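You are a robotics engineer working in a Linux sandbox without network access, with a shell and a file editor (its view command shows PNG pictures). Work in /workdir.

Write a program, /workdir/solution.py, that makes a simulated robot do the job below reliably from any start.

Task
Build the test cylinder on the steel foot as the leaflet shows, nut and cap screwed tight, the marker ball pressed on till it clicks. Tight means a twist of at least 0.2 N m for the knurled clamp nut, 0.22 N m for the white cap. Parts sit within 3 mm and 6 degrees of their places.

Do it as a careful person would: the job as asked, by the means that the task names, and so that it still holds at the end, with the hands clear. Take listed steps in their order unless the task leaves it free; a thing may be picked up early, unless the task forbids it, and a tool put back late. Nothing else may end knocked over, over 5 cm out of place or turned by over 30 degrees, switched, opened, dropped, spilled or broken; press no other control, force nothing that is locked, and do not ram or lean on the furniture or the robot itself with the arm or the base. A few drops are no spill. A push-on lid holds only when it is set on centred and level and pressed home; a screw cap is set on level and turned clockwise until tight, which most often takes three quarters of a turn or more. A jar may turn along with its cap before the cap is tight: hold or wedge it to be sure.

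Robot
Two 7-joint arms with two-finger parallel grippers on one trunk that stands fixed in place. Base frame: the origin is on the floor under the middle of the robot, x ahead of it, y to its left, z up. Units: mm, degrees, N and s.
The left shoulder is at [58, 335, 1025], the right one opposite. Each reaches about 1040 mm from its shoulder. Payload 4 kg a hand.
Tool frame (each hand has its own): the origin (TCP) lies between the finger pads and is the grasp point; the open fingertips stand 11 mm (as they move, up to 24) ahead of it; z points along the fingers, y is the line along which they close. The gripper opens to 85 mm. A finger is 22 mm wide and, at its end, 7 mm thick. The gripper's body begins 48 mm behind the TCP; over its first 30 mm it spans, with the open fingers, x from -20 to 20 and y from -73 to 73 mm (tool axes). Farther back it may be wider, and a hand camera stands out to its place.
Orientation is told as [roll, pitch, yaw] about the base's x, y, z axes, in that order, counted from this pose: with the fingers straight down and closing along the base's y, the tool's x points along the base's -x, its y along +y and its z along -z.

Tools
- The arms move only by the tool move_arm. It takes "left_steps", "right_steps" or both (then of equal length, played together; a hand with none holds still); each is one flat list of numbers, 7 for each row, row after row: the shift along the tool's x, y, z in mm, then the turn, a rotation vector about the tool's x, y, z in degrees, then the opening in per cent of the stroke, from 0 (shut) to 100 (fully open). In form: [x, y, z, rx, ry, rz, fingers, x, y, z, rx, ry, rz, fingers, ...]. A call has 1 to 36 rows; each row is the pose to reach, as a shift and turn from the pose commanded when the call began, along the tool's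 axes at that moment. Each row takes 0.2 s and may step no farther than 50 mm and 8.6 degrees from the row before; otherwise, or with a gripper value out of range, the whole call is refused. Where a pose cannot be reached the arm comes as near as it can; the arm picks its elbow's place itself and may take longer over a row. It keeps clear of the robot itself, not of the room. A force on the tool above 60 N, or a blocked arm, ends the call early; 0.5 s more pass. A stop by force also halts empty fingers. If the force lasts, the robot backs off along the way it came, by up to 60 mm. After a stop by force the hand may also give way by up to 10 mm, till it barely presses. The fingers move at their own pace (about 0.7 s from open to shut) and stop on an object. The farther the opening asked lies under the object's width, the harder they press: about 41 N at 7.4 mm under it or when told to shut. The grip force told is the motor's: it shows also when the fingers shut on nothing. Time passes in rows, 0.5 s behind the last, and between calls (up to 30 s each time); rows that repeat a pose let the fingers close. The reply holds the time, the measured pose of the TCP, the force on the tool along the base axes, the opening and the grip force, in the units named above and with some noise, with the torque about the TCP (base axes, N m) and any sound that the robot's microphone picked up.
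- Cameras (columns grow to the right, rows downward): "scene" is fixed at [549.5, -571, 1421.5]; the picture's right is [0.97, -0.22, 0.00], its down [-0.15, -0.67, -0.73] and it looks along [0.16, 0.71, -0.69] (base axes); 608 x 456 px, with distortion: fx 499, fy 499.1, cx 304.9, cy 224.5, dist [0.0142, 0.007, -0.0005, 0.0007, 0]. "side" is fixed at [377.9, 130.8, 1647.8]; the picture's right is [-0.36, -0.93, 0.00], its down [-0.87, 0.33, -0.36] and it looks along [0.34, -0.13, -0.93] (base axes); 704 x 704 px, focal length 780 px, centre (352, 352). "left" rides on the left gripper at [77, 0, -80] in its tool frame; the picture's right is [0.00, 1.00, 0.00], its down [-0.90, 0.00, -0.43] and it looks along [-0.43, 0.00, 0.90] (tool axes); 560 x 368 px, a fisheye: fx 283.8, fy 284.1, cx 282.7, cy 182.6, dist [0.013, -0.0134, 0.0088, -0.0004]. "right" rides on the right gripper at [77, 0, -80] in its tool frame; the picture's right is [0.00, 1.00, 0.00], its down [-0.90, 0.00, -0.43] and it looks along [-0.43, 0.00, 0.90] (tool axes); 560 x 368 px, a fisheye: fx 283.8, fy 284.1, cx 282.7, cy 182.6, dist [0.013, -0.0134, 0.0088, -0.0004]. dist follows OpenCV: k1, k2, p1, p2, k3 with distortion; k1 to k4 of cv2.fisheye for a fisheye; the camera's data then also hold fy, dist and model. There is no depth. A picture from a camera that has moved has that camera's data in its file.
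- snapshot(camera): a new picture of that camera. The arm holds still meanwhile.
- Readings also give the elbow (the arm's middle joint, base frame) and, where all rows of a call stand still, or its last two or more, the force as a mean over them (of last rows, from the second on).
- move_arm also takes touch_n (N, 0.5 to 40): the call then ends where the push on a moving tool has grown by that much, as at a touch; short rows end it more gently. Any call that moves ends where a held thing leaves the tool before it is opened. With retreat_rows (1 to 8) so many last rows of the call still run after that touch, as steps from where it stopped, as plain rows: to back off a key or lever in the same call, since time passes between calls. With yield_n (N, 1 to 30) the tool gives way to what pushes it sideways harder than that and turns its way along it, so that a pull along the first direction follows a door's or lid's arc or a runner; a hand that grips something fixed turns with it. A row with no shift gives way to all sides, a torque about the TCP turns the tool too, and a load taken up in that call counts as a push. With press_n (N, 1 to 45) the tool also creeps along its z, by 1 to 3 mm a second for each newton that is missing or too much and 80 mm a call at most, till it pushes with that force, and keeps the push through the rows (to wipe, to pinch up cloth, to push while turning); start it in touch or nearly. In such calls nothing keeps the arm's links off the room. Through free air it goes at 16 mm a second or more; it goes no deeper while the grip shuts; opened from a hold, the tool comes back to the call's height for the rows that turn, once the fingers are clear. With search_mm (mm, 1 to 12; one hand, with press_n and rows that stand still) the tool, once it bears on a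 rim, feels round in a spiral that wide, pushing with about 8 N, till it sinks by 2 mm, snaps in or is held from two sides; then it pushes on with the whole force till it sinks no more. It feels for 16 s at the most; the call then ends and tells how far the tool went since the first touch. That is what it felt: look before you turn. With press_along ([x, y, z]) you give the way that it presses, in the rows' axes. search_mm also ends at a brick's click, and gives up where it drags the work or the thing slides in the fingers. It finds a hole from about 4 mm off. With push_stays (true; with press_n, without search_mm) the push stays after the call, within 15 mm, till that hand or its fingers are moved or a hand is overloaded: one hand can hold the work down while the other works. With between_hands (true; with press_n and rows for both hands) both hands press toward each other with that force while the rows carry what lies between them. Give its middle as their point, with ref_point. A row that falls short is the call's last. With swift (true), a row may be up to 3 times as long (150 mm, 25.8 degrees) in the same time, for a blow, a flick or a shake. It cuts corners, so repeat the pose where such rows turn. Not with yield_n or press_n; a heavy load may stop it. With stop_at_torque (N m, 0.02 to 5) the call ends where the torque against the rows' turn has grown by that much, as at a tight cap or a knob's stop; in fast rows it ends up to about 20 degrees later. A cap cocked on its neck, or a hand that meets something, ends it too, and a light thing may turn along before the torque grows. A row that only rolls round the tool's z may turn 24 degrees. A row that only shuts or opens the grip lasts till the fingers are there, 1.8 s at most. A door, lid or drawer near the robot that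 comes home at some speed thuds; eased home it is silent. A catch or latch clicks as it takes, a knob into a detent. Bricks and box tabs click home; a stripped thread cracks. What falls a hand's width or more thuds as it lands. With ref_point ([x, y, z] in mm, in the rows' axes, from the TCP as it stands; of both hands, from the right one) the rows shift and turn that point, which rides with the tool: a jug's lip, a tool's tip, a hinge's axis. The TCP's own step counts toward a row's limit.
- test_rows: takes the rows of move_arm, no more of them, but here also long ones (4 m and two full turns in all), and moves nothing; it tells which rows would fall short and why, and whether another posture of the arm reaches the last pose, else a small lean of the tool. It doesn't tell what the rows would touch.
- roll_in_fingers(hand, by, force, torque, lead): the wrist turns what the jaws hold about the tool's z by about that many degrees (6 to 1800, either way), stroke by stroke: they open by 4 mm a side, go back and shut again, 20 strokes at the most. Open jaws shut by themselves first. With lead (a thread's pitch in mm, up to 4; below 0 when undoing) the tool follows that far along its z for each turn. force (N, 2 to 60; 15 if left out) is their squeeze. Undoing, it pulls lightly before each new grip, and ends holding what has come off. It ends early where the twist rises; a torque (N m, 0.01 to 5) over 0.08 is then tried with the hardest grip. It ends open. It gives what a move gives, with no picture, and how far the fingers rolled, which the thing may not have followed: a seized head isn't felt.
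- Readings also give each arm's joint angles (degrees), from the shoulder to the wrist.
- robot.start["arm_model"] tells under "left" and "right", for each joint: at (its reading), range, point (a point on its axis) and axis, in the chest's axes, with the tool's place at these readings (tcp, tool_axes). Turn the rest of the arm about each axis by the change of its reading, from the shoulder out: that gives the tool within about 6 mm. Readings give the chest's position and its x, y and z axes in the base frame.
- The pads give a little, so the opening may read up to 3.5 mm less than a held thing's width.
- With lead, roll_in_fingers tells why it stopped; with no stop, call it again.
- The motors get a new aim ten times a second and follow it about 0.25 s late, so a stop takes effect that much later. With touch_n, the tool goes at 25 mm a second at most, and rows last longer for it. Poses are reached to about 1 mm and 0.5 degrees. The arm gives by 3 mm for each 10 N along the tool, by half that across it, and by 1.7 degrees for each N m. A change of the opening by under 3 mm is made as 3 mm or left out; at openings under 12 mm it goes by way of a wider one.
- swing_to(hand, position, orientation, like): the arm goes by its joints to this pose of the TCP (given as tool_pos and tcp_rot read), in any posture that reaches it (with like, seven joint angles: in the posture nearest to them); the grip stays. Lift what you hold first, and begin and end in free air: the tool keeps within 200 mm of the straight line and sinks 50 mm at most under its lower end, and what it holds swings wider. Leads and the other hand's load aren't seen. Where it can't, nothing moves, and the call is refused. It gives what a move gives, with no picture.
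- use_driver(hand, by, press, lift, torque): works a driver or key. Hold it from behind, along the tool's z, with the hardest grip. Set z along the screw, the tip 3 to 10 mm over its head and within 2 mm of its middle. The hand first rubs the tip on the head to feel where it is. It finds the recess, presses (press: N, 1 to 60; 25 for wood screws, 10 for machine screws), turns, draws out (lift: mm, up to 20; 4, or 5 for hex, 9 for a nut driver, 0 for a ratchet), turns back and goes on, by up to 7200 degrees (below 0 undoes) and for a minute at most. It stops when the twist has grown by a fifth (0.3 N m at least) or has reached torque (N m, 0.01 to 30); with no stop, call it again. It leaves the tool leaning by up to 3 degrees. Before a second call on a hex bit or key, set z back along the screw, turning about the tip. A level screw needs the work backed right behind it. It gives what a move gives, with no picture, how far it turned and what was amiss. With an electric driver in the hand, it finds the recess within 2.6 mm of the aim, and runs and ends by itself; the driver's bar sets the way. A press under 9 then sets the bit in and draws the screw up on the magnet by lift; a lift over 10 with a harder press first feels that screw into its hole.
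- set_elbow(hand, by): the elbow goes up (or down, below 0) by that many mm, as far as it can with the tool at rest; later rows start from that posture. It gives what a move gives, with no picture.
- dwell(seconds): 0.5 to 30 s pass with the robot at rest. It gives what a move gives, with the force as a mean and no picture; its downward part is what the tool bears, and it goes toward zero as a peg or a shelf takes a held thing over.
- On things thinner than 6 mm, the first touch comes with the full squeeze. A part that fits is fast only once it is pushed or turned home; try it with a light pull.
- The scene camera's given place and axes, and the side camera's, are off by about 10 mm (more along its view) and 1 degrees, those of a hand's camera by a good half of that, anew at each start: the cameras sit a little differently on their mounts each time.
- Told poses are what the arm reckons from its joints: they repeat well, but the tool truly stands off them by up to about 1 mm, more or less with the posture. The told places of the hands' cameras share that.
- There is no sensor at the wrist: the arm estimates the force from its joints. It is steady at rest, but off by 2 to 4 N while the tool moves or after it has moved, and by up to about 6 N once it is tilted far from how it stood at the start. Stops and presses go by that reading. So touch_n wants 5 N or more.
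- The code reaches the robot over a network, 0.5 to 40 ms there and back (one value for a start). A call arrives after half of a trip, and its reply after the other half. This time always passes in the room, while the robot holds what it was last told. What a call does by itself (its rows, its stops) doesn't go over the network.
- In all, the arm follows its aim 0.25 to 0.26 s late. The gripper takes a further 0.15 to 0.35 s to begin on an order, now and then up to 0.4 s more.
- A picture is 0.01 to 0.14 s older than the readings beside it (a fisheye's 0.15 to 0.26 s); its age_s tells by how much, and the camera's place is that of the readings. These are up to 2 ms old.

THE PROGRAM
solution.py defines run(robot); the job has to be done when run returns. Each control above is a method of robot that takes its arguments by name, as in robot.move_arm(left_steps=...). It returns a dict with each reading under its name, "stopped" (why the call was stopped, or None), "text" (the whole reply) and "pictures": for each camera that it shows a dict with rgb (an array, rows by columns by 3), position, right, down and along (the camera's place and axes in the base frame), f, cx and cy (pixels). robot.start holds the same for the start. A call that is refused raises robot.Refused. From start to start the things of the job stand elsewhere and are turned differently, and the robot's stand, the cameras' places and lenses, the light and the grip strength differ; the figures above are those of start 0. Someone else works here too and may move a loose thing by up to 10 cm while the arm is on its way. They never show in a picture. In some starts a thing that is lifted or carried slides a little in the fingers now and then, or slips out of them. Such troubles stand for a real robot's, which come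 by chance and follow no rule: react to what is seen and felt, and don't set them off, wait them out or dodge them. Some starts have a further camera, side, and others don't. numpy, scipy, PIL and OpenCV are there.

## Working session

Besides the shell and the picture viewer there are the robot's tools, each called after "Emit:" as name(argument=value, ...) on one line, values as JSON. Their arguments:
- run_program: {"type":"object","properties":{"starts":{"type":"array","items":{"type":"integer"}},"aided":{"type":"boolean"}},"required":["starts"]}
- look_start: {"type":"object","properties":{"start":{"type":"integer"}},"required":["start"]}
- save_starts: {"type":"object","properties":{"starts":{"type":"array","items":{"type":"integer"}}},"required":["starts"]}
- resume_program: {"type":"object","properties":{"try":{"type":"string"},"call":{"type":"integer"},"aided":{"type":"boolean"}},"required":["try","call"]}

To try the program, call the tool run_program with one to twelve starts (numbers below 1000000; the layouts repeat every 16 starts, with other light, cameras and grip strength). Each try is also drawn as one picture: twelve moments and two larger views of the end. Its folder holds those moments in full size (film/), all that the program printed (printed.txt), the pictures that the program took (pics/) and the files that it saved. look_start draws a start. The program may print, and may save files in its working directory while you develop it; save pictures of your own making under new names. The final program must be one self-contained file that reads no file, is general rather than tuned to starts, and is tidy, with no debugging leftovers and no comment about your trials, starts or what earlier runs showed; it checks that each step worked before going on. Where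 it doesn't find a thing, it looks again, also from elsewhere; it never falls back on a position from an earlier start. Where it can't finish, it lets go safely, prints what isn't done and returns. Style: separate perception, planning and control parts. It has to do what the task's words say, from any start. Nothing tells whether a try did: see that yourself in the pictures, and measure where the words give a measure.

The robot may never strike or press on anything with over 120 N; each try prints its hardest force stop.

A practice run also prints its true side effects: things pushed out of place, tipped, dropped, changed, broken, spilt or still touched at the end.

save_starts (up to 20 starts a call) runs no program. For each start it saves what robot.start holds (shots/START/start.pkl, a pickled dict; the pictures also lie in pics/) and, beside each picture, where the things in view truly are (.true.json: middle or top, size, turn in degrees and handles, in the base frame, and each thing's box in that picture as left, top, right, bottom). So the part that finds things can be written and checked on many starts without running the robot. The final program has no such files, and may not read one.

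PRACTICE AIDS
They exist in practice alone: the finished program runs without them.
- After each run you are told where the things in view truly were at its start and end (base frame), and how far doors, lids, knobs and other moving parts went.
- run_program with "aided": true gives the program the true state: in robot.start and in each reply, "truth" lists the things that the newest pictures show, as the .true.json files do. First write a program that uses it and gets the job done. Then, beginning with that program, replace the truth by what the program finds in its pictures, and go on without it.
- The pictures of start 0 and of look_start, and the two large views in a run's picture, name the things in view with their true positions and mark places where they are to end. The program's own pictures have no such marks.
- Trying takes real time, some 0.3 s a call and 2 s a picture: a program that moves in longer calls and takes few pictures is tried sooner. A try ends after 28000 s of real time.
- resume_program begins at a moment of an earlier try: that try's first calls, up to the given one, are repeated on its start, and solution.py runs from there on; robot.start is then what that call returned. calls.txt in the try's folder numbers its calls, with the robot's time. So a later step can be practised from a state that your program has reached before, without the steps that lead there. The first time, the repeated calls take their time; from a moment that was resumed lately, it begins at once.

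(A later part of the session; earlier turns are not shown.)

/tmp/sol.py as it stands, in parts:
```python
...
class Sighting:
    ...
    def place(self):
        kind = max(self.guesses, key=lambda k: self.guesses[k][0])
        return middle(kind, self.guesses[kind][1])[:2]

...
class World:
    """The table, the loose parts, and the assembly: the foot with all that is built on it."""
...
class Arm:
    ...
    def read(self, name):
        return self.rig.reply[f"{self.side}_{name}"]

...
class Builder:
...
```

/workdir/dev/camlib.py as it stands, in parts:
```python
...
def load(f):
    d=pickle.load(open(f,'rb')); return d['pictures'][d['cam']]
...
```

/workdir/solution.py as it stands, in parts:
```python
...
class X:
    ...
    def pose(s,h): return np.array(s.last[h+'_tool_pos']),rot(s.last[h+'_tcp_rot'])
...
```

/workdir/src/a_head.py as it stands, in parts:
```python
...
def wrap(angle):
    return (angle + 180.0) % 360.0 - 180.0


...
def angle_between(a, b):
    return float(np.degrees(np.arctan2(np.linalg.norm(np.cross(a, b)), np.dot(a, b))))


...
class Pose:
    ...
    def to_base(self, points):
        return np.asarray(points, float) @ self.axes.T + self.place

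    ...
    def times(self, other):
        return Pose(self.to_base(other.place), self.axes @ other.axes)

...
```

```bash
cd /workdir; cat src/g_job.py
```

```text
# ---------- the job ----------

# The hands' poses for the first look round, for the left hand: x, y, height over the table, heading, tilt.
SURVEY = ((660, 240, 220, 0, 10), (610, 320, 200, -10, 45), (640, 130, 200, -30, 45), (720, 170, 240, 0, 45))
# Sideways shifts to try where a part catches on an edge.
NUDGES = [0 * UP] + [radius * level(heading + 30 * radius) for radius in (1, 2) for heading in (0, 180, 60, 240, 120, 300)]
STROKE = 290.0


class Builder:
    def __init__(self, robot):
        self.rig, self.world = Rig(robot), World()
        self.arm = None         # the arm at work; the other one waits at its station
        self.hold = None        # the carried part's pose in the tool frame
        self.holder = None      # the arm that holds the foot
        self.done = []

    def build(self):
        self.survey()
        for part in self.world.parts[1:]:
            self.persist(self.mount, part, 6)
            if part.kind.thread:
                self.persist(self.tighten, part, 3)
            self.done.append(part)

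    def persist(self, step, part, tries):
        for left in reversed(range(tries)):
            try:
                return step(part)
            except Trouble as trouble:
                print(f"{part.kind.name}: {trouble}")
                self.let_go()
                if not left:
                    raise

    # ----- getting about -----

    def use(self, arm):
        """Makes this the arm at work, after the other one has left the table."""
        if self.arm is not arm and self.arm is not None:
            self.park(self.arm)
        self.arm = arm
        return arm

    def park(self, arm):
        self.travel(arm, arm.reach.station(), settle=0)
        if abs(arm.read("joint angles")[4]) > 100:
            arm.unwind()

    def travel(self, arm, goal, opening=None, settle=1):
        """Takes the hand, clear of all things, to a pose in free air."""
        for again in (False, True):
            points = hand_points(round(max(arm.read("width"), opening or 0)))
            if self.world.carried:
                points = np.vstack([points, load_points(self.world.carried.kind, self.hold)])
            arm.opening = opening or arm.opening
            obstacles = Obstacles(self.world)
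            arm.follow(plan_way(obstacles, arm.reach, points, arm.aim, goal, arm.swing_toward(goal)), settle)
            if not arm.is_at(goal) and arm.is_at(goal, 30.0, 10.0):
                arm.straight(goal, settle=settle)
            if arm.is_at(goal):
                return
            if not again:
                high = Pose(arm.reach.shoulder + 560 * level(arm.reach.bearing(goal.place)) + 80 * UP,
                            lean(arm.reach.bearing(goal.place), 25))
                arm.follow(plan_way(obstacles, arm.reach, points, arm.aim, high, arm.swing_toward(high)))
                arm.unwind()
        raise Trouble(f"the {arm.side} arm fell short of a pose")

    def observe(self, arm):
        """Takes a picture and updates what is known, including how a carried part sits in the fingers."""
        view = arm.look()
        if self.world.carried:
            self.hold = hold_in(view, self.world.carried.kind, self.hold) or self.hold
        self.world.observe(view, self.in_hand(arm))
        return view

    def in_hand(self, arm):
        return [(self.world.carried.kind.shape, arm.pose.times(self.hold))] if self.world.carried else []

    # ----- finding -----

    def survey(self):
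        """Both hands look round; the pictures give the parts, the table and the cameras' mounts."""
        arms, views = list(self.rig.arms.values()), []

        def look_from(poses):
            self.rig.move_both(dict(zip(arms, poses)))
            views.extend(arm.look() for arm in arms)

        def mirrored(arm, x, y, height, heading, tilt):
            sign = SIDES[arm.side]
            return Pose(np.array([x, sign * y, NOMINAL_TABLE + height]), lean(sign * heading, tilt))

        for share in (0.0, 0.5):
            headings = [facing(arm.aim.axes) + share * arm.swing_toward(mirrored(arm, *SURVEY[0])) for arm in arms]
            look_from([mirrored(arm, 600, 240, 220, SIDES[arm.side] * heading, 0) for arm, heading in zip(arms, headings)])
        for pose in SURVEY:
            look_from([mirrored(arm, *pose) for arm in arms])
        self.rig.move_both({arm: arm.reach.station() for arm in arms})
        for side, mount in self.world.survey(views).items():
            self.rig.arms[side].mount = mount
        self.map_table(views)
        for part in self.world.lost():
            views += self.search(part)
            self.map_table(views)

    def map_table(self, views):
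        found = [part for part in self.world.parts if part.pose is not None]
        self.world.map = TableMap(views, self.world.table, found)

    def search(self, part):
        """Looks from place after place till a lost part is found. Returns the views that it took."""
        views, part.sought = [], part.pose is None
        for place in search_places(self.world, part.place):
            if part.pose is not None:
                break
            arms = [self.arm] if self.world.carried else self.rig.arms.values()
            looks = [(arm, *plan_look(self.world, arm.reach, place)) for arm in arms]
            choice = best_of((worth + 15 * (arm is self.arm), (arm, tool)) for arm, worth, tool in looks)
            if choice:
                arm = self.use(choice[0])
                self.travel(arm, choice[1], None if self.world.carried else FULL_OPENING)
                views.append(self.observe(arm))
        return views

    def locate(self, part):
        self.search(part)
        if part.pose is None:
            part.fell = True
            raise Trouble(f"the {part.kind.name} is nowhere to be seen")

    # ----- picking -----

    def choose_grasp(self, part):
        reaches = [arm.reach for arm in self.rig.arms.values()]
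        grasp = plan_grasp(self.world, reaches, part, self.arm and self.arm.side)
        if grasp is None:
            raise Trouble("no hand can get at it")
        return grasp

    def is_as_known(self, arm, part, within):
        """Looks, and tells whether the part is still where it was and all else is accounted for."""
        before, lost = part.pose, set(self.world.lost())
        if self.observe(arm) is not part.seen_in:
            part.pose = None
        return (lost >= set(self.world.lost()) and np.linalg.norm(part.pose.place - before.place) < within
                and angle_between(part.pose.axes[:, 2], before.axes[:, 2]) < 15)

    def approach(self, part):
        """Brings a hand down to just over its grasp on a part, looking as it goes. Returns that grasp."""
        for _ in range(8):
            self.locate(part)
            self.locate(self.world.foot)
            for other in self.world.lost():
                if not other.sought:
                    self.search(other)
            grasp = self.choose_grasp(part)
            arm = self.use(self.rig.arms[grasp.side])
            self.travel(arm, part.pose.times(grasp.grip).shifted(HOVER * UP), grasp.opening)
            if not self.is_as_known(arm, part, 8.0):
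                continue
            tool = part.pose.times(grasp.grip)
            if Obstacles(self.world, but=part).gap(tool.to_base(hand_points(grasp.opening))) < 1:
                continue
            arm.straight(tool.shifted(36 * UP), 25.0, settle=1)
            if self.is_as_known(arm, part, 5.0):
                return grasp
            arm.rise(HOVER - 36)
        raise Trouble("it doesn't stay where it was seen")

    def pick(self, part):
        grasp = self.approach(part)
        arm, tool = self.arm, part.pose.times(grasp.grip)
        if arm.feel_down(tool, 8.0):
            short = arm.pose.place[2] - tool.place[2]
            arm.rise(1.5 if short < 4 else HOVER - short)
            if short >= 4:
                raise Trouble("the fingers met something on their way down")
        arm.grip(0.0)
        if not -3.5 < arm.read("width") - part.kind.width < 1.5:
            arm.grip(grasp.opening)
            arm.rise(HOVER)
            raise Trouble("the fingers didn't shut on it")
        pose = tool.times(grasp.hold)
        hold = arm.pose.inverse().times(pose)
        self.hold = hold.shifted(-middle(part.kind, hold) * (0, 1, 0))
        arm.held_width, self.world.carried, part.pose = part.kind.width, part, None
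        on_assembly = np.linalg.norm(pose.place[:2] - self.world.foot.place[:2]) < 10
        arm.rise(self.world.top() + 20 - pose.place[2] if on_assembly else 60.0)
        return grasp

    def release(self):
        """Opens the fingers on a part that stands on something."""
        part, arm = self.world.carried, self.arm
        pose = arm.pose.times(self.hold)
        arm.grip(part.kind.width + 16)
        self.world.carried = None
        return pose

    def set_down(self, near):
        """Stands the carried part on a bare spot of the table."""
        part, arm = self.world.carried, self.arm
        tool = plan_set_down(self.world, arm.reach, part.kind, self.hold, near)
        if tool is None:
            raise Trouble("there is no room to set it down")
        self.travel(arm, tool.shifted(45 * UP))
        arm.feel_down(tool.shifted(-8 * UP))
        part.set(standing(*self.release().place[:2], self.world.table))
        arm.rise(HOVER)

    # ----- setting on -----

    def mount(self, part):
        """Fetches a part and sets it on the assembly."""
        world = self.world
        try:
            if not self.pick(part).delivers:
                self.set_down(world.foot.place)
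                if not self.pick(part).delivers:
                    raise Trouble("no arm can bring it to the foot")
            heading = self.line_up(part)
            self.lower(part, heading)
            self.release()
        except Slipped:
            part.place, part.fell = middle(part.kind, self.arm.pose.times(self.hold)), True
            world.carried = None
            if np.linalg.norm(part.place[:2] - world.foot.place[:2]) > 15:
                self.arm.rise(40.0)
                raise
            self.arm.grip(part.kind.width + 16)
        self.clear_assembly(self.arm)
        self.inspect(part, part.rest, 3.0)

    def line_up(self, part):
        """Brings the carried part onto the assembly's axis, just over its top. Returns the hand's heading."""
        world, arm = self.world, self.arm
        for _ in range(4):
            self.locate(world.foot)
            worth, heading = plan_delivery(world, arm.reach, part, self.hold)
            if not np.isfinite(worth):
                raise Trouble("the hand can't get to the foot with it")
            self.travel(arm, viewpoint(world, heading, part.kind, self.hold), settle=2)
            if self.is_as_known(arm, world.foot, 10.0):
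                break
        else:
            raise Trouble("the foot doesn't stay where it was seen")
        above = world.assembly().height
        arm.straight(carrying(self.hold, world.on_foot(above + 20).place, heading), 25.0)
        arm.straight(carrying(self.hold, world.on_foot(above + 8).place, heading), 6.0, settle=1)
        view = arm.look()
        self.hold = hold_in(view, part.kind, self.hold) or self.hold
        if part.kind.shape.bore:
            world.sight_past(view, self.in_hand(arm))
        return heading

    def lower(self, part, heading):
        """Lowers the carried part till it is home. Where it catches, it lifts and tries a little to the side."""
        world, arm = self.world, self.arm
        home = world.on_foot(part.rest).place
        force, slack = (17.0, 2.5) if part.kind is BALL else (7.0, 2.2 if part.kind is CAP else 5.0)
        for nudge in NUDGES:
            height = arm.aim.times(self.hold).place[2] - home[2]
            arm.straight(carrying(self.hold, home + nudge + height * UP, heading))
            touched = arm.feel_down(carrying(self.hold, home + nudge - (6 + force / 3) * UP, heading), force)
            short = arm.pose.times(self.hold).place[2] - home[2]
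            if not touched:
                raise Trouble("it met nothing where it should have come to rest")
            if "snap" in self.rig.reply["text"] or (short < slack and part.kind is not BALL):
                return
            if short < slack:
                force = 28.0
            arm.rise(5.0)
        raise Trouble("it doesn't go on")

    def clear_assembly(self, arm):
        """Raises a hand till it and its load are over the assembly's top."""
        points = hand_points(round(arm.read("width")))
        if self.world.carried:
            points = np.vstack([points, load_points(self.world.carried.kind, self.hold)])
        top = max(self.world.top(), self.world.table + 175) if not self.world.carried else self.world.top()
        by = top + 12 - arm.pose.to_base(points)[:, 2].min()
        if by > 0:
            arm.rise(by)

    def inspect(self, part, height, within):
        """Looks at the assembly, and raises unless the part sits on it at this height."""
        world, arm = self.world, self.arm
        world.built[part] = height
        views = [viewpoint(world, heading) for heading in arm.reach.headings(world.foot.place, 75)]
        turned = [abs(wrap(facing(tool.axes) - facing(arm.aim.axes))) for tool in views]
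        tool = best_of((arm.reach.worth([tool]) - angle / 5, tool) for tool, angle in zip(views, turned))
        self.travel(arm, tool, max(arm.opening, 50.0))
        pose = world.find_on_foot(self.observe(arm), part) if world.foot.pose is not None else None
        if pose is not None and abs(pose.place[2] - world.table - height) < within:
            return
        del world.built[part]
        part.pose, part.place, part.fell = pose, world.foot.place, pose is None
        raise Trouble("it isn't on the assembly" if pose is None else "it sits too high")

    # ----- screwing -----

    def tighten(self, part):
        """Screws the nut or the cap down with one hand while the other holds the foot."""
        world = self.world
        self.locate(world.foot)
        turner = max(self.rig.arms.values(), key=lambda arm: arm.reach.margin(screwing_pose(world, part, arm.reach)))
        self.hold_foot(self.use(self.rig.other(turner)))
        self.arm = turner
        self.straddle(part)
        twist = self.screw(part)
        self.let_go()
        pose = world.find_on_foot(self.side_view(), part)
        print(f"{part.kind.name}: tightened with {twist:.2f} N m", pose and pose.place[2] - world.table - part.seat)

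    def side_view(self):
        world, arm = self.world, self.arm
        tool = best_of((arm.reach.worth([tool]), tool) for tool in
                       (viewpoint(world, heading) for heading in arm.reach.headings(world.foot.place, 75)))
        self.travel(arm, tool, max(arm.opening, 50.0))
        return self.observe(arm)

    def hold_foot(self, arm):
        world = self.world
        for _ in range(4):
            self.locate(world.foot)
            self.use(arm)
            tool = plan_holding(world, arm.reach)
            if tool is None:
                raise Trouble("no hand can hold the foot")
            grip = world.foot.pose.inverse().times(tool)
            self.travel(arm, tool.shifted((world.assembly().height + 20) * UP - 30 * level(facing(tool.axes))), HOLDER_OPENING)
            if self.is_as_known(arm, world.foot, 8.0):
                break
        else:
            raise Trouble("the foot doesn't stay where it was seen")
        tool = world.foot.pose.times(grip)
        self.holder = arm
        arm.straight(tool.shifted(120 * UP - 10 * level(facing(tool.axes))), 25.0)
        arm.straight(tool.shifted(40 * UP - 10 * level(facing(tool.axes))), 20.0)
        arm.straight(tool.shifted(30 * UP), 10.0)
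        if arm.feel_down(tool, 8.0):
            if arm.pose.place[2] - tool.place[2] > 5:
                raise Trouble("the fingers met something on their way down")
            arm.rise(1.5)
        arm.grip(0.0)
        if abs(arm.read("width") - FOOT.width) > 3:
            raise Trouble("the hand didn't get hold of the foot")

    def straddle(self, part):
        """Brings the open fingers down on either side of the nut or the cap."""
        world, arm = self.world, self.arm
        tool = screwing_pose(world, part, arm.reach)
        above = tool.shifted(50 * UP)
        if arm.reach.margin(above) < 5:
            above = Pose(above.place, lean(facing(tool.axes), 8))
        self.travel(arm, above, max(part.kind.width + 16, 55.0), settle=2)
        if not self.is_as_known(arm, world.foot, 6.0):
            raise Trouble("the foot isn't where it was")
        tool = screwing_pose(world, part, arm.reach)
        arm.opening = part.kind.width + 10
        arm.straight(tool.shifted(20 * UP), 10.0)
        if arm.feel_down(tool, 8.0) and arm.pose.place[2] - tool.place[2] > 3:
            raise Trouble("the fingers met something on their way down")

    def screw(self, part):
        """Turns stroke by stroke, till two strokes in a row end tight. Returns the twist."""
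        world, arm, thread = self.world, self.arm, part.kind.thread
        angle, turned, twists = STROKE, 0.0, [0.0]
        arm.roll(-STROKE / 2)
        while True:
            arm.grip(part.kind.width - thread.squeeze)
            if abs(arm.read("width") - part.kind.width) > 3:
                raise Trouble("it isn't between the fingers")
            sink = min(thread.pitch * angle / 360, world.built[part] - part.seat)
            arm.roll(angle, sink)
            world.built[part] -= sink
            turned += angle
            loaded = arm.read("torque")[2] - self.holder.read("torque")[2]
            arm.grip(part.kind.width + 9)
            twists.append((loaded - arm.read("torque")[2] + self.holder.read("torque")[2]) / 2)
            is_tight = min(twists[-2:]) > thread.tight + 0.03
            if is_tight or turned > 360 * thread.travel / thread.pitch + 5 * STROKE:
                arm.roll(-STROKE / 2)
                if not is_tight:
                    raise Trouble("it doesn't get tight")
                return float(np.mean(twists[-2:]))
            angle = 70.0 if twists[-1] > thread.tight + 0.03 else STROKE
            arm.roll(-angle)

    # ----- ending -----

    def let_go(self):
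        """Leaves both hands empty and over the work, and all things standing safely."""
        world = self.world
        if self.holder:
            holder, self.holder = self.holder, None
            if self.arm is not holder:
                self.arm.grip(max(self.arm.opening, self.arm.read("width") + 9))
                self.clear_assembly(self.arm)
                self.park(self.arm)
            self.arm = holder
            holder.grip(HOLDER_OPENING)
            holder.straight(holder.aim.shifted(30 * UP - 12 * level(facing(holder.aim.axes))), 15.0)
            self.clear_assembly(holder)
        elif world.carried:
            part = world.carried
            try:
                self.clear_assembly(self.arm)
                self.set_down(part.place)
            except Slipped:
                part.place, part.fell = middle(part.kind, self.arm.pose.times(self.hold)), True
                world.carried = None

    def finish(self):
        self.let_go()
        if self.arm:
            self.park(self.arm)


def run(robot):
    builder = Builder(robot)
    try:
        builder.build()
    except (Trouble, robot.Refused) as trouble:
        print(f"Stopped: {trouble}")
    try:
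        builder.finish()
    except (Trouble, robot.Refused) as trouble:
        print(f"The hands couldn't be taken clear: {trouble}")
    left = [part.kind.name for part in builder.world.parts[1:] if part not in builder.done]
    print("Not done: " + ", ".join(left) if left else "The test cylinder is built.")
```

```bash
cd /workdir; cat dev/mock.py dev/dv.py dev/data.py; cat solution.py | head -80; ls runs | head -40; ls runs/009* | head -30
```

```text
"""Kinematic stand-in for the robot, with perception replaced by truth: checks planning and row limits."""
import sys; sys.path.insert(0,'/workdir/dev')
from dv import *
import time,io,contextlib
WW=pickle.load(open('/tmp/W.pkl','rb'))
class Refused(Exception): pass
class Mock:
    Refused=Refused
    def __init__(s,n):
        s.start=pickle.load(open(f'/workdir/shots/{n}/start.pkl','rb')); s.r=dict(s.start); s.t=0; s.n=n; s.calls=0; s.mingap=999; s.minreach=999
        s.P={h:Pose(np.array(s.start[h+'_tool_pos']),Rotation.from_euler('xyz',s.start[h+'_tcp_rot'],degrees=True).as_matrix()@np.diag([-1.,1,-1])) for h in SIDES}
        s.wind={h:SIDES[h]*s.start[h+'_joint angles'][6] for h in SIDES}; s.b=None; s.turn=0; s.maxwind=0
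    def snapshot(s,camera): return {'pictures':{camera:None}}
    def swing_to(s,**k): print('SWING'); return s.r
    def move_arm(s,touch_n=None,**k):
        s.r=r=dict(s.r); r['stopped']=None; r['text']=''; s.calls+=1; w=s.b.world; dt=0
        for h in SIDES:
            if h+'_steps' not in k: continue
            rows=np.array(k[h+'_steps']).reshape(-1,7); assert 1<=len(rows)<=36; prev=np.zeros(7); P0=s.P[h]; arm=s.b.rig.arms[h]; t=0
            for row in rows:
                d=row-prev; roll=not np.any(row[[0,1,3,4]])
                assert np.linalg.norm(d[:3])<=50 and np.linalg.norm(d[3:6])<=(24.01 if roll else 8.6) and 0<=row[6]<=100.001,(row,prev)
                P=P0.times(Pose(row[:3],turn(row[3:6]))); t+=max(.2,np.linalg.norm(d[3:6])/65)
                s.wind[h]-=wrap(facing(P.axes)-facing(s.P[h].axes))-(arm.reach.bearing(P.place)-arm.reach.bearing(s.P[h].place)); s.P[h]=P; prev=row
                if w.map is not None:
                    s.minreach=min(s.minreach,arm.reach.margin(P)); s.maxwind=max(s.maxwind,abs(s.wind[h]))
                    if np.linalg.norm(d[:3])>10: s.mingap=min(s.mingap,Obstacles(w).gap(P.to_base(hand_points(round(r[h+'_width'])))))
                if touch_n and w.carried:
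                    q=P.times(s.b.hold).place; on=np.linalg.norm(q[:2]-w.foot.place[:2])<5; z=w.table+(w.carried.rest if on else 0)
                    if q[2]<z: s.P[h]=P.shifted((z-q[2])*UP); r['stopped']='as was asked'; r['text']='snap' if w.carried.kind is BALL else ''; break
                if roll and row[6]*.85<r[h+'_width']-1 and abs(d[5])>0: s.turn+=d[5]
            dt=max(dt,t); op=rows[-1,6]*.85; P=s.P[h]; wd=op
            for p in w.parts:
                if p is w.carried and arm is s.b.arm: wd=max(wd,p.kind.width)
                elif p in w.built:
                    if p.kind.thread and abs(P.place[2]-w.table-w.built[p]-30)<8 and np.linalg.norm(P.place[:2]-w.foot.place[:2])<3: wd=max(wd,p.kind.width)
                elif p.pose is not None and p is not w.carried and np.linalg.norm(P.place[:2]-p.place[:2])<30 and P.place[2]<w.table+p.kind.grip_height+45: wd=max(wd,p.kind.width)
            r[h+'_width']=wd; r[h+'_tool_pos']=P.place; r[h+'_tcp_rot']=Rotation.from_matrix(P.axes@np.diag([-1.,1,-1])).as_euler('xyz',degrees=True)
            r[h+'_joint angles']=[0,0,0,0,0,0,SIDES[h]*s.wind[h]]
            r[h+'_torque']=[0,0,.7 if op<wd-1 and arm is s.b.arm and s.turn>(2100 if wd<30 else 3800) else 0]
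        s.t+=dt+.5; return r
def play(n,jig=None):
    m=Mock(n); mounts,table,poses,mp=WW[n]; T=truth(n)
    def survey_(w,views):
        w.table=table
        for p,q in zip(w.parts,poses):
            q=q or standing(*[t for t in T if t['name']==p.kind.name][0]['centre'][:2],table)
            p.set(q)
        if jig: jig(w)
        return mounts
    def observe(w,view,in_hand=()):
        for p in [w.foot]+w.loose():
            if p.pose is not None: p.seen_in=view
    sol.World.survey=survey_; sol.World.observe=observe; sol.World.sight_past=lambda *a:None
    sol.World.find_on_foot=lambda w,v,p:w.on_foot(w.built[p]); sol.hold_in=lambda v,k,h:h; sol.Arm.look=lambda a:object()
    sol.TableMap=lambda *a:mp
    log=[]; G=sol.plan_grasp
    def pg(w,r,p,f):
        g=G(w,r,p,f)
        if g:
            t=p.pose.times(g.grip); log.append('%s%d/%d%s'%(g.side[0],angle_between(t.axes[:,2],-UP),Obstacles(w,but=p).gap(t.to_base(hand_points(g.opening))),'' if g.delivers else '!'))
        return g
    sol.plan_grasp=pg; B=sol.Builder
    def mk(robot): m.b=B(robot); return m.b
    sol.Builder=mk; t0=time.time(); out=io.StringIO()
    try:
        with contextlib.redirect_stdout(out): sol.run(m)
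    finally: sol.Builder=B; sol.plan_grasp=G
    print(n,'sim %.0f calls %d cpu %.0f gap %.0f reach %.0f wind %.0f'%(m.t,m.calls,time.time()-t0,m.mingap,m.minreach,m.maxwind),' '.join(log),[l for l in out.getvalue().split('\n') if l and 'tightened' not in l and 'is built' not in l][:3])
if __name__=='__main__':
    for n in map(int,sys.argv[1:]) if sys.argv[1:] else range(16): play(n)
import sys,glob,importlib,types; sys.path.insert(0,'/workdir/dev')
from data import *
import cv2
src=''.join(open(f).read() for f in sorted(glob.glob('/workdir/src/[a-z]_*.py')))
open('/tmp/sol.py','w').write(src); sys.path.insert(0,'/tmp')
from sol import *
import sol
np.set_printoptions(precision=2,suppress=True,linewidth=200)
KN={k.name:k for k in KINDS}
CAMR=np.column_stack([[0,1,0],unit([-.9029,0,-.4298]),unit([-.4298,0,.9029])])
def mkview(h,p,w=85,corr=NO_CORRECTION):
    R=Rotation.from_matrix(np.column_stack([p['right'],p['down'],p['along']])).as_matrix()@CAMR.T
    return View(p,h,Pose(np.array(p['position'])-R@[77,0,-80],R),w,corr)
def crop(v,shape,pose,S=200,mark=True,half=None):
    pts,_=outline(shape,pose.to_own(v.camera.place)); px=v.project(pose.to_base(pts))
    c=(px.max(0)+px.min(0))/2; half=half or (px.max(0)-px.min(0)).max()/2+6; k=S/2/half
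    M=np.array([[k,0,S/2-k*c[0]],[0,k,S/2-k*c[1]]])
    im=cv2.warpAffine(v.rgb.clip(0,255).astype(np.uint8),M,(S,S),flags=cv2.INTER_CUBIC)[...,::-1].copy()
    if mark:
        for q in px@M[:,:2].T+M[:,2]: cv2.circle(im,tuple(np.round(q*8).astype(int)),6,(255,0,255),-1,cv2.LINE_AA,3)
    return im
def sheet(ims,cols,f='/tmp/a.png'):
    ims=list(ims)+[ims[0]*0]*(-len(ims)%cols)
    cv2.imwrite(f,np.vstack([np.hstack(ims[i:i+cols]) for i in range(0,len(ims),cols)]))
def label(im,t): cv2.putText(im,t,(2,12),0,.4,(0,255,255)); return im
import glob,pickle,json,re,os,numpy as np
def survey(s):
    d=glob.glob(f'/workdir/runs/00[89]_start{s}')[0]
    out=[]
    for f in sorted(glob.glob(d+'/v*.pkl')):
        r=pickle.load(open(f,'rb'))
        if r['cam'] in('left','right'): out.append((r['cam'],r['pictures'][r['cam']]))
    return out
def truth(s):
    T={}
    for f in glob.glob(f'/workdir/shots/{s}/pics/*.true.json'):
        for t in json.load(open(f))['things']: T[(t['name'],tuple(t['centre']))]=t
    return list(T.values())
import numpy as np, time, pickle
from scipy.spatial.transform import Rotation as Ro
np.set_printoptions(precision=2,suppress=True,linewidth=200)
R0=np.diag([-1.,1,-1])
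def rot(rpy): return Ro.from_euler('xyz',rpy,degrees=True).as_matrix()@R0
def rpy(R): return Ro.from_matrix(R@R0).as_euler('xyz',degrees=True)
def lean(head,tilt):
    h=np.array([np.cos(np.radians(head)),np.sin(np.radians(head)),0]);u=np.array([0,0,1.])
    c,s=np.cos(np.radians(tilt)),np.sin(np.radians(tilt))
    x=c*h+s*u; z=s*h-c*u
    return np.column_stack([x,np.cross(z,x),z])
class X:
    def __init__(s,robot):
        s.r=robot; s.last=robot.start; s.g={h:min(100,robot.start[h+'_width']/.85) for h in ('left','right')}; s.n=0; s.log=[]
    def pose(s,h): return np.array(s.last[h+'_tool_pos']),rot(s.last[h+'_tcp_rot'])
    def call(s,name,show=False,**k):
        t=time.time(); r=getattr(s.r,name)(**k)
        if 'left_tool_pos' in r: s.last=r
        if show: print(name,round(time.time()-t,2),'pics',list(r.get('pictures',{})),r['text'])
        elif r.get('stopped'): print(name,'STOPPED',r['stopped'])
        return r
    def rows(s,h,p,R,g,v=45,w=8,hold=0):
        p0,Ra=s.pose(h); d=Ra.T@(np.array(p,float)-p0); rv=np.degrees(Ro.from_matrix(Ra.T@R).as_rotvec())
        n=max(1,int(np.ceil(max(np.linalg.norm(d)/v,np.linalg.norm(rv)/w))))
        return [[*(d*f),*(rv*f),g] for f in list(np.arange(1,n+1)/n)+[1]*hold]
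    def go(s,h,p=None,R=None,g=None,v=45,w=8,hold=0,show=False,**k):
        if g is not None: s.g[h]=g
        p0,Ra=s.pose(h)
        p=p0 if p is None else p; R=Ra if R is None else R
        while True:
            rows=s.rows(h,p,R,s.g[h],v,w,hold)
            r=s.call('move_arm',show=show,**{h+'_steps':[float(a) for b in rows[:36] for a in b]},**k)
            if len(rows)<=36 or r.get('stopped'): return r
    def rel(s,h,d,**k): return s.go(h,s.pose(h)[0]+np.array(d),**k)
    def grip(s,h,g,show=False):
        s.g[h]=g; return s.call('move_arm',show=show,**{h+'_steps':[0,0,0,0,0,0,g]})
    def st(s,h,tag=''):
        r=s.last; print(tag,h,'t',r['time_s'],'p',r[h+'_tool_pos'],'rot',r[h+'_tcp_rot'],'F',r[h+'_force'],'T',r[h+'_torque'],'w',r[h+'_width'],'gf',r[h+'_gripper_force'],'q',r[h+'_joint angles'],r.get('stopped'))
    def snap(s,cam,tag='',show=False):
        r=s.call('snapshot',show=show,camera=cam); s.n+=1
        d={k:v for k,v in r.items()}; d['tag']=tag; d['cam']=cam
        pickle.dump(d,open(f'v{s.n:03d}.pkl','wb'))
        return r
def truth(r,name,i=0):
    T=[t for t in r['truth'] if t['name']==name]
    return T[i]
def tipz(w): return 24.2-57.15*(1-np.sqrt(1-((w/2-6)/57.15)**2))
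def boxpts(x,y,z,step=8):
    ax=[np.linspace(a,b,max(2,int(np.ceil(abs(b-a)/step))+1)) for a,b in (x,y,z)]
    G=np.stack(np.meshgrid(*ax,indexing='ij'),-1)
    m=np.ones(G.shape[:3],bool); m[1:-1,1:-1,1:-1]=False
    return G[m]
def handpts(w):
    t=tipz(w); y=w/2; P=[]
    for s in (1,-1):
        P+=[boxpts((-11,11),(s*y,s*(y+8)),(t-20,t)),boxpts((-13,13),(s*y,s*(y+16)),(t-40,t-20)),boxpts((-20,20),(s*y,s*(y+32)),(-85,t-40),10)]
    P+=[boxpts((-57,-30),(-22,22),(-112,-74),10),boxpts((66,97),(-11,11),(-105,-75),12),boxpts((35,74),(-46,46),(-157,-130),15)]
    a=np.radians(np.arange(0,360,20))
    for z in np.arange(-90,-360,-15):
        r=38 if z>-240 else 48
        P.append(np.c_[r*np.cos(a),r*np.sin(a),a*0+z])
    return np.vstack(P)
def clear(P,obs):
    o=np.array(obs); dr=np.linalg.norm(P[:,None,:2]-o[None,:,:2],axis=2)-o[:,2]; dz=P[:,2,None]-o[:,3]
    return np.where((dr>0)&(dz>0),np.hypot(dr,dz),np.maximum(dr,dz)).min()
SH={'left':np.array([58,335,1025.]),'right':np.array([58,-335,1025.])}
def obstacles(things,skip):
    O=[]
    for t in things:
        if t is skip: continue
        c=t['centre']
        if t['name']=='steel foot': O+=[(c[0],c[1],26,767),(c[0],c[1],20,895)]
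        else: O.append((c[0],c[1],t['size'][0]/2+(8 if 'ball' in t['name'] else 0),t['foot_top_z'][1]))
    return O
def corner_pose(xy,z,head,tilt,w):
    R=lean(head,tilt); return np.array([xy[0],xy[1],z])-R@np.array([-11,0,tipz(w)]),R
def best(hand,xy,z,tilt,w,wopen,obs):
    out=[]; d=np.array(xy[:2])-SH[hand][:2]; a0=np.degrees(np.arctan2(d[1],d[0]))
    for da in range(-60,61,5):
        p,R=corner_pose(xy,z,a0+da,tilt,w); r=np.linalg.norm(p-309.5*R[:,2]-SH[hand])
002_start0
003_start0
004_start0
005_start0
006_start0
007_start0
008_start1
008_start11
008_start2
008_start5
009_start0
009_start10
009_start12
009_start13
009_start14
009_start15
009_start3
009_start4
009_start6
009_start7
009_start8
009_start9
runs/009_start0:
calls.txt
film
film.png
pics
printed.txt
solution.py
v001.pkl
v002.pkl
v003.pkl
v004.pkl
v005.pkl
v006.pkl
v007.pkl
v008.pkl
v009.pkl
v010.pkl
v011.pkl
v012.pkl
v013.pkl

runs/009_start10:
calls.txt
film
film.png
pics
printed.txt
solution.py
v001.pkl
v002.pkl
```

View /workdir/start0/pics/000_scene.png

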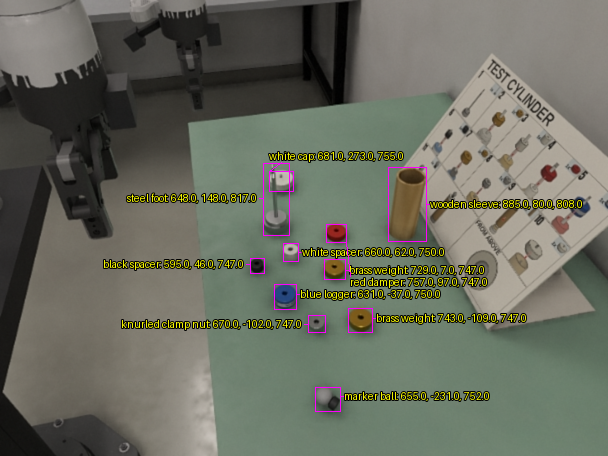

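```bash
cd /workdir; cat > dev/wrap.py <<'EOF'


# ======================= development wrapper (not part of the final program) =======================
import pickle as _pk, time as _tm, traceback as _tb, functools as _ft
np.set_printoptions(precision=1, suppress=True, linewidth=250)
_LOG = None; _B = None; _TRUTH = [None]
def _log(*a):
    print(*a, file=_LOG, flush=True)
class _Proxy:
    def __init__(s, r):
        s._r = r; s.start = r.start; s.Refused = r.Refused; s.n = 0; s.pic = None
    def __getattr__(s, name):
        f = getattr(s._r, name)
        def call(**k):
            s.n += 1
            try:
                r = f(**k)
            except s._r.Refused as e:
                _log(f'  #{s.n} {name} REFUSED {e} {k}'); raise
            if name == 'snapshot':
                s.pic = r['pictures'][k['camera']]; _TRUTH[0] = r.get('truth')
                _log(f'  #{s.n} snapshot {k["camera"]}'); return r
            opts = {a: b for a, b in k.items() if not a.endswith('_steps')}
            line = f'  #{s.n} t={r["time_s"]} {name if name != "move_arm" else ""}{opts or ""}'
            for h in SIDES:
                if h + '_steps' in k or k.get('hand') == h or (_B and _B.holder and _B.holder.side == h):
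                    rows = k.get(h + '_steps', [])
                    line += f' | {h[0]} n{len(rows)//7} {np.array(rows[-7:])} p{r[h+"_tool_pos"]} r{r[h+"_tcp_rot"]} F{r[h+"_force"]} T{r[h+"_torque"]} w{r[h+"_width"]} g{r[h+"_gripper_force"]} q{np.round(r[h+"_joint angles"]).astype(int)}'.replace(', ', ',')
            extra = [l for l in r['text'].split('\n') if not l.startswith(('left_', 'right_', 'time_s', 'chest', 'truth'))]
            if r.get('stopped'): line += f' STOP<{r["stopped"]}>'
            _log(line, [e[:200] for e in extra if e and e not in str(r.get('stopped'))] or '')
            return r
        return call
def _trace(cls, name):
    f = getattr(cls, name)
    @_ft.wraps(f)
    def g(s, *a, **k):
        _log(f'>{name}', *[x.kind.name if isinstance(x, Part) else x.side if isinstance(x, Arm) else '' for x in a])
        try:
            return f(s, *a, **k)
        except Trouble as e:
            _log(f'<{name} TROUBLE {e}'); raise
    setattr(cls, name, g)
for _n in list(vars(Builder)):
    if callable(getattr(Builder, _n)) and not _n.startswith('_') and _n not in ('use', 'travel', 'observe', 'in_hand', 'locate', 'search', 'is_as_known', 'persist', 'choose_grasp', 'map_table', 'clear_assembly'):
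        _trace(Builder, _n)
def _true(name, place):
    T = [t for t in _TRUTH[0] or [] if t['name'] == name]
    return min(T, key=lambda t: np.linalg.norm(np.array(t['centre'])[:2] - place[:2])) if T else None
def _err(kind, pose):
    c = pose.to_base((kind.shape.height / 2 if kind is not BALL else 17.5) * UP); t = _true(kind.name, c)
    return f'{c}' + (f' err{c - t["centre"]}' if t else '')
_look = Arm.look
def _look2(arm):
    v = _look(arm); w = _B.world; p = arm.rig.robot
    P = lambda q: None if q is None else (q.place, q.axes)
    _pk.dump(dict(pic=p.pic, side=arm.side, tool=P(v.tool), width=v.width, mount=P(arm.mount), table=w.table, truth=_TRUTH[0],
                  poses=[P(q.pose) for q in w.parts], built={w.parts.index(q): z for q, z in w.built.items()},
                  carried=w.carried and w.parts.index(w.carried), hold=P(_B.hold)), open(f'look{p.n:03d}.pkl', 'wb'))
    return v
Arm.look = _look2
_obs = World.observe
def _obs2(w, view, in_hand=()):
    before = {q: q.pose for q in w.parts}; t = _tm.process_time()
    _obs(w, view, in_hand)
    _log('    observe %.1fs' % (_tm.process_time() - t), *[f'{q.kind.name.split()[0]}:' + ('LOST' if q.pose is None else _err(q.kind, q.pose) + ('' if before[q] is not None and np.linalg.norm(before[q].place - q.pose.place) < 4 else ' MOVED'))
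         for q in w.parts if q.pose is not before[q] and (q is w.foot or q.pose is None or before[q] is None or np.linalg.norm(q.place[:2] - view.tool.place[:2]) < 45 or np.linalg.norm(before[q].place - q.pose.place) > 4)])
World.observe = _obs2
_hi = hold_in
def hold_in(view, kind, hold):
    h = _hi(view, kind, hold)
    _log('    hold_in', 'NONE' if h is None else f'd{h.place - hold.place} a{angle_between(h.axes[:, 2], hold.axes[:, 2]):.1f} {_err(kind, view.tool.times(h))}')
    return h
_sp = World.sight_past
def _sp2(w, view, *a):
    b = w.foot.pose; _sp(w, view, *a); _log('    sight_past', w.foot.pose.place - b.place, _err(FOOT, w.foot.pose))
World.sight_past = _sp2
_ff = World.find_on_foot
def _ff2(w, view, part):
    t = _tm.process_time(); p = _ff(w, view, part)
    _log('    find_on_foot %.1fs' % (_tm.process_time() - t), None if p is None else f'over seat {p.place[2] - w.table - part.seat:.1f} {_err(part.kind, p)}'); return p
World.find_on_foot = _ff2
_sv = World.survey
def _sv2(w, views):
    t = _tm.process_time(); m = _sv(w, views); _log('    survey %.1fs table %.2f' % (_tm.process_time() - t, w.table), [(q.kind.name, None if q.pose is None else q.place.round(1).tolist()) for q in w.parts]); return m
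World.survey = _sv2
_init = Builder.__init__
def _init2(s, robot):
    global _B
    _init(s, robot); _B = s
Builder.__init__ = _init2
_run = run
def run(robot):
    global _LOG
    _LOG = open('log.txt', 'w')
    try:
        _run(_Proxy(robot))
    except Exception:
        _log(_tb.format_exc()); print(_tb.format_exc()[-600:])
EOF
cat > dev/build.sh <<'EOF'
#!/bin/bash
cd /workdir
if [ "$1" = clean ]; then cat src/[a-z]_*.py > solution.py; else cat src/[a-z]_*.py dev/wrap.py > solution.py; fi
python3 -c "import ast;ast.parse(open('solution.py').read())" && wc -l solution.py
EOF
chmod +x dev/build.sh; dev/build.sh; python3 -c "
import sys; sys.path.insert(0,'/workdir'); import solution"; rm -rf __pycache__
python3 - <<'EOF'
import pickle
r=pickle.load(open('/workdir/runs/009_start0/v001.pkl','rb')); print(r['text'][:1500]); print(r.keys())
EOF
```

```text
1816 solution.py
taken
dict_keys(['stopped', 'text', 'taken', 'truth', 'pictures', 'tag', 'cam'])
```

Emit:
run_program(starts=[0,1,3,4], aided=true)

```text
start 0: the program ran to its end; ended at 775 s after 450 calls; force stops 0; side effects: none; picture: runs/010_start0/film.png
truly, at the start (base frame, mm): steel foot middle [648.0, 148.0, 817.0], turned 130.0 degrees; brass weight middle [729.0, 7.0, 747.0], turned -65.0 degrees; white spacer middle [660.0, 62.0, 750.0], turned 167.0 degrees; red damper middle [757.0, 97.0, 747.0], turned -140.0 degrees; blue logger middle [631.0, -37.0, 750.0], turned -18.0 degrees; black spacer middle [595.0, 46.0, 747.0], turned -153.0 degrees; brass weight middle [743.0, -109.0, 747.0], turned -175.0 degrees; wooden sleeve middle [885.0, 80.0, 808.0], turned -164.0 degrees; knurled clamp nut middle [670.0, -102.0, 747.0], turned -149.0 degrees; white cap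 middle [681.0, 273.0, 755.0], turned 77.0 degrees; marker ball middle [655.0, -231.0, 752.0], turned -47.0 degrees
truly, at the end (base frame, mm): steel foot middle [646.0, 146.0, 817.0], turned 115.0 degrees; brass weight middle [646.0, 146.0, 773.0], turned -102.0 degrees; white spacer middle [646.0, 146.0, 791.0], turned 106.0 degrees; red damper middle [646.0, 146.0, 808.0], turned -148.0 degrees; blue logger middle [645.0, 146.0, 825.0], turned -23.0 degrees; black spacer middle [646.0, 146.0, 842.0], turned -166.0 degrees; brass weight middle [645.0, 146.0, 857.0], turned -171.0 degrees; wooden sleeve middle [646.0, 146.0, 826.0], turned 180.0 degrees; knurled clamp nut middle [646.0, 146.0, 872.0], turned 164.0 degrees; white cap middle [646.0, 146.0, 902.0], turned -54.0 degrees; marker ball middle [661.0, -217.0, 757.0], turned 174.0 degrees; processor module middle [595.0, -605.0, 749.0], turned -90.0 degrees; sensor board middle [580.0, -690.0, 747.0], turned -96.0 degrees
knurled clamp nut: tightened with 0.25 N m -0.8042283652796414
white cap: tightened with 0.38 N m -1.5025271309286836
marker ball: it met nothing where it should have come to rest
marker ball: it doesn't stay where it was seen
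marker ball: it doesn't stay where it was seen
marker ball: it doesn't stay where it was seen
marker ball: no hand can get at it
marker ball: no hand can get at it
Stopped: no hand can get at it
Not done: marker ball

start 1: the program ran to its end; ended at 765 s after 358 calls; force stops 0; side effects: none; picture: runs/010_start1/film.png
truly, at the start (base frame, mm): steel foot middle [650.0, 67.0, 817.0], turned -101.0 degrees; brass weight middle [605.0, 181.0, 747.0], turned 46.0 degrees; white spacer middle [658.0, -33.0, 750.0], turned -115.0 degrees; red damper middle [703.0, -164.0, 747.0], turned 65.0 degrees; blue logger middle [857.0, 26.0, 750.0], turned 1.0 degrees; black spacer middle [732.0, 295.0, 747.0], turned -46.0 degrees; brass weight middle [618.0, -91.0, 747.0], turned -87.0 degrees; wooden sleeve middle [749.0, -411.0, 808.0], turned -25.0 degrees; knurled clamp nut middle [764.0, 174.0, 747.0], turned -112.0 degrees; white cap middle [601.0, 382.0, 755.0], turned 73.0 degrees; marker ball middle [648.0, 247.0, 752.0], turned 121.0 degrees
truly, at the end (base frame, mm): steel foot middle [650.0, 67.0, 817.0], turned -112.0 degrees; brass weight middle [650.0, 66.0, 857.0], turned 7.0 degrees; white spacer middle [650.0, 67.0, 791.0], turned -123.0 degrees; red damper middle [650.0, 67.0, 808.0], turned 66.0 degrees; blue logger middle [650.0, 67.0, 825.0], turned -9.0 degrees; black spacer middle [650.0, 67.0, 842.0], turned -83.0 degrees; brass weight middle [650.0, 67.0, 773.0], turned -89.0 degrees; wooden sleeve middle [749.0, -411.0, 808.0], turned -25.0 degrees; knurled clamp nut middle [650.0, 67.0, 872.0], turned 176.0 degrees; white cap middle [601.0, 382.0, 755.0], turned 73.0 degrees; marker ball middle [648.0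, 247.0, 752.0], turned 121.0 degrees; processor module middle [595.0, -655.0, 749.0], turned -90.0 degrees; sensor board middle [580.0, -740.0, 747.0], turned -96.0 degrees
knurled clamp nut: it doesn't get tight
knurled clamp nut: it doesn't get tight
knurled clamp nut: it doesn't get tight
Stopped: it doesn't get tight
Not done: knurled clamp nut, wooden sleeve, white cap, marker ball

start 3: the program ran to its end; ended at 1239 s after 991 calls; force stops 0; side effects: none; picture: runs/010_start3/film.png
truly, at the start (base frame, mm): steel foot middle [591.0, -80.0, 817.0], turned -153.0 degrees; brass weight middle [635.0, 335.0, 747.0], turned -131.0 degrees; white spacer middle [716.0, 180.0, 750.0], turned 46.0 degrees; red damper middle [714.0, -100.0, 747.0], turned 38.0 degrees; blue logger middle [725.0, 348.0, 750.0], turned -170.0 degrees; black spacer middle [764.0, 99.0, 747.0], turned 103.0 degrees; brass weight middle [772.0, -302.0, 747.0], turned -172.0 degrees; wooden sleeve middle [652.0, -229.0, 808.0], turned 174.0 degrees; knurled clamp nut middle [784.0, 166.0, 747.0], turned -180.0 degrees; white cap middle [716.0, 249.0, 755.0], turned 69.0 degrees; marker ball middle [661.0, 36.0, 752.0], turned 104.0 degrees
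truly, at the end (base frame, mm): steel foot middle [591.0, -77.0, 817.0], turned -167.0 degrees; brass weight middle [590.0, -77.0, 857.0], turned 174.0 degrees; white spacer middle [590.0, -77.0, 791.0], turned 12.0 degrees; red damper middle [591.0, -77.0, 808.0], turned 43.0 degrees; blue logger middle [591.0, -77.0, 825.0], turned 135.0 degrees; black spacer middle [591.0, -77.0, 842.0], turned 68.0 degrees; brass weight middle [591.0, -77.0, 773.0], turned -148.0 degrees; wooden sleeve middle [591.0, -77.0, 826.0], turned 167.0 degrees; knurled clamp nut middle [591.0, -77.0, 872.0], turned 106.0 degrees; white cap middle [591.0, -77.0, 902.0], turned -99.0 degrees; marker ball middle [660.0, 41.0, 757.0], turned 153.0 degrees; processor module middle [595.0, -605.0, 749.0], turned -90.0 degrees; sensor board middle [580.0, -690.0, 747.0], turned -96.0 degrees
knurled clamp nut: tightened with 0.31 N m -0.9564664714954461
wooden sleeve: the part slipped from the left hand
white cap: the right arm was stopped: stopped in row 11 (right hand): the held thing left the tool; the commanded pose is now the measured one
white cap: tightened with 0.65 N m -0.26759219244968335
marker ball: it met nothing where it should have come to rest
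marker ball: it doesn't stay where it was seen
marker ball: it doesn't stay where it was seen
marker ball: it doesn't stay where it was seen
marker ball: it doesn't stay where it was seen
marker ball: it doesn't stay where it was seen
Stopped: it doesn't stay where it was seen
Not done: marker ball

start 4: the program ran to its end; ended at 299 s after 221 calls; force stops 0; side effects: none; picture: runs/010_start4/film.png
truly, at the start (base frame, mm): steel foot middle [560.0, 176.0, 817.0], turned -35.0 degrees; brass weight middle [658.0, -102.0, 747.0], turned -65.0 degrees; white spacer middle [540.0, -383.0, 750.0], turned -128.0 degrees; red damper middle [656.0, 86.0, 747.0], turned -90.0 degrees; blue logger middle [859.0, 101.0, 750.0], turned 179.0 degrees; black spacer middle [590.0, 295.0, 747.0], turned 80.0 degrees; brass weight middle [782.0, -227.0, 747.0], turned 75.0 degrees; wooden sleeve middle [783.0, 34.0, 808.0], turned -128.0 degrees; knurled clamp nut middle [609.0, -170.0, 747.0], turned -15.0 degrees; white cap middle [715.0, 243.0, 755.0], turned -120.0 degrees; marker ball middle [647.0, 4.0, 752.0], turned -71.0 degrees
truly, at the end (base frame, mm): steel foot middle [561.0, 177.0, 817.0], turned -35.0 degrees; brass weight middle [560.0, 178.0, 773.0], turned -41.0 degrees; white spacer middle [561.0, 177.0, 791.0], turned -39.0 degrees; red damper middle [561.0, 178.0, 808.0], turned -110.0 degrees; blue logger middle [561.0, 177.0, 825.0], turned -179.0 degrees; black spacer middle [561.0, 177.0, 842.0], turned 51.0 degrees; brass weight middle [780.0, -220.0, 747.0], turned 66.0 degrees; wooden sleeve middle [783.0, 34.0, 808.0], turned -128.0 degrees; knurled clamp nut middle [609.0, -170.0, 747.0], turned -15.0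 degrees; white cap middle [715.0, 243.0, 755.0], turned -120.0 degrees; marker ball middle [647.0, 4.0, 752.0], turned -71.0 degrees; processor module middle [595.0, -655.0, 749.0], turned -90.0 degrees; sensor board middle [580.0, -740.0, 747.0], turned -96.0 degrees
brass weight: it met nothing where it should have come to rest
brass weight: it met nothing where it should have come to rest
brass weight: it met nothing where it should have come to rest
brass weight: it met nothing where it should have come to rest
brass weight: it met nothing where it should have come to rest
brass weight: it met nothing where it should have come to rest
Stopped: it met nothing where it should have come to rest
Not done: brass weight, knurled clamp nut, wooden sleeve, white cap, marker ball
```

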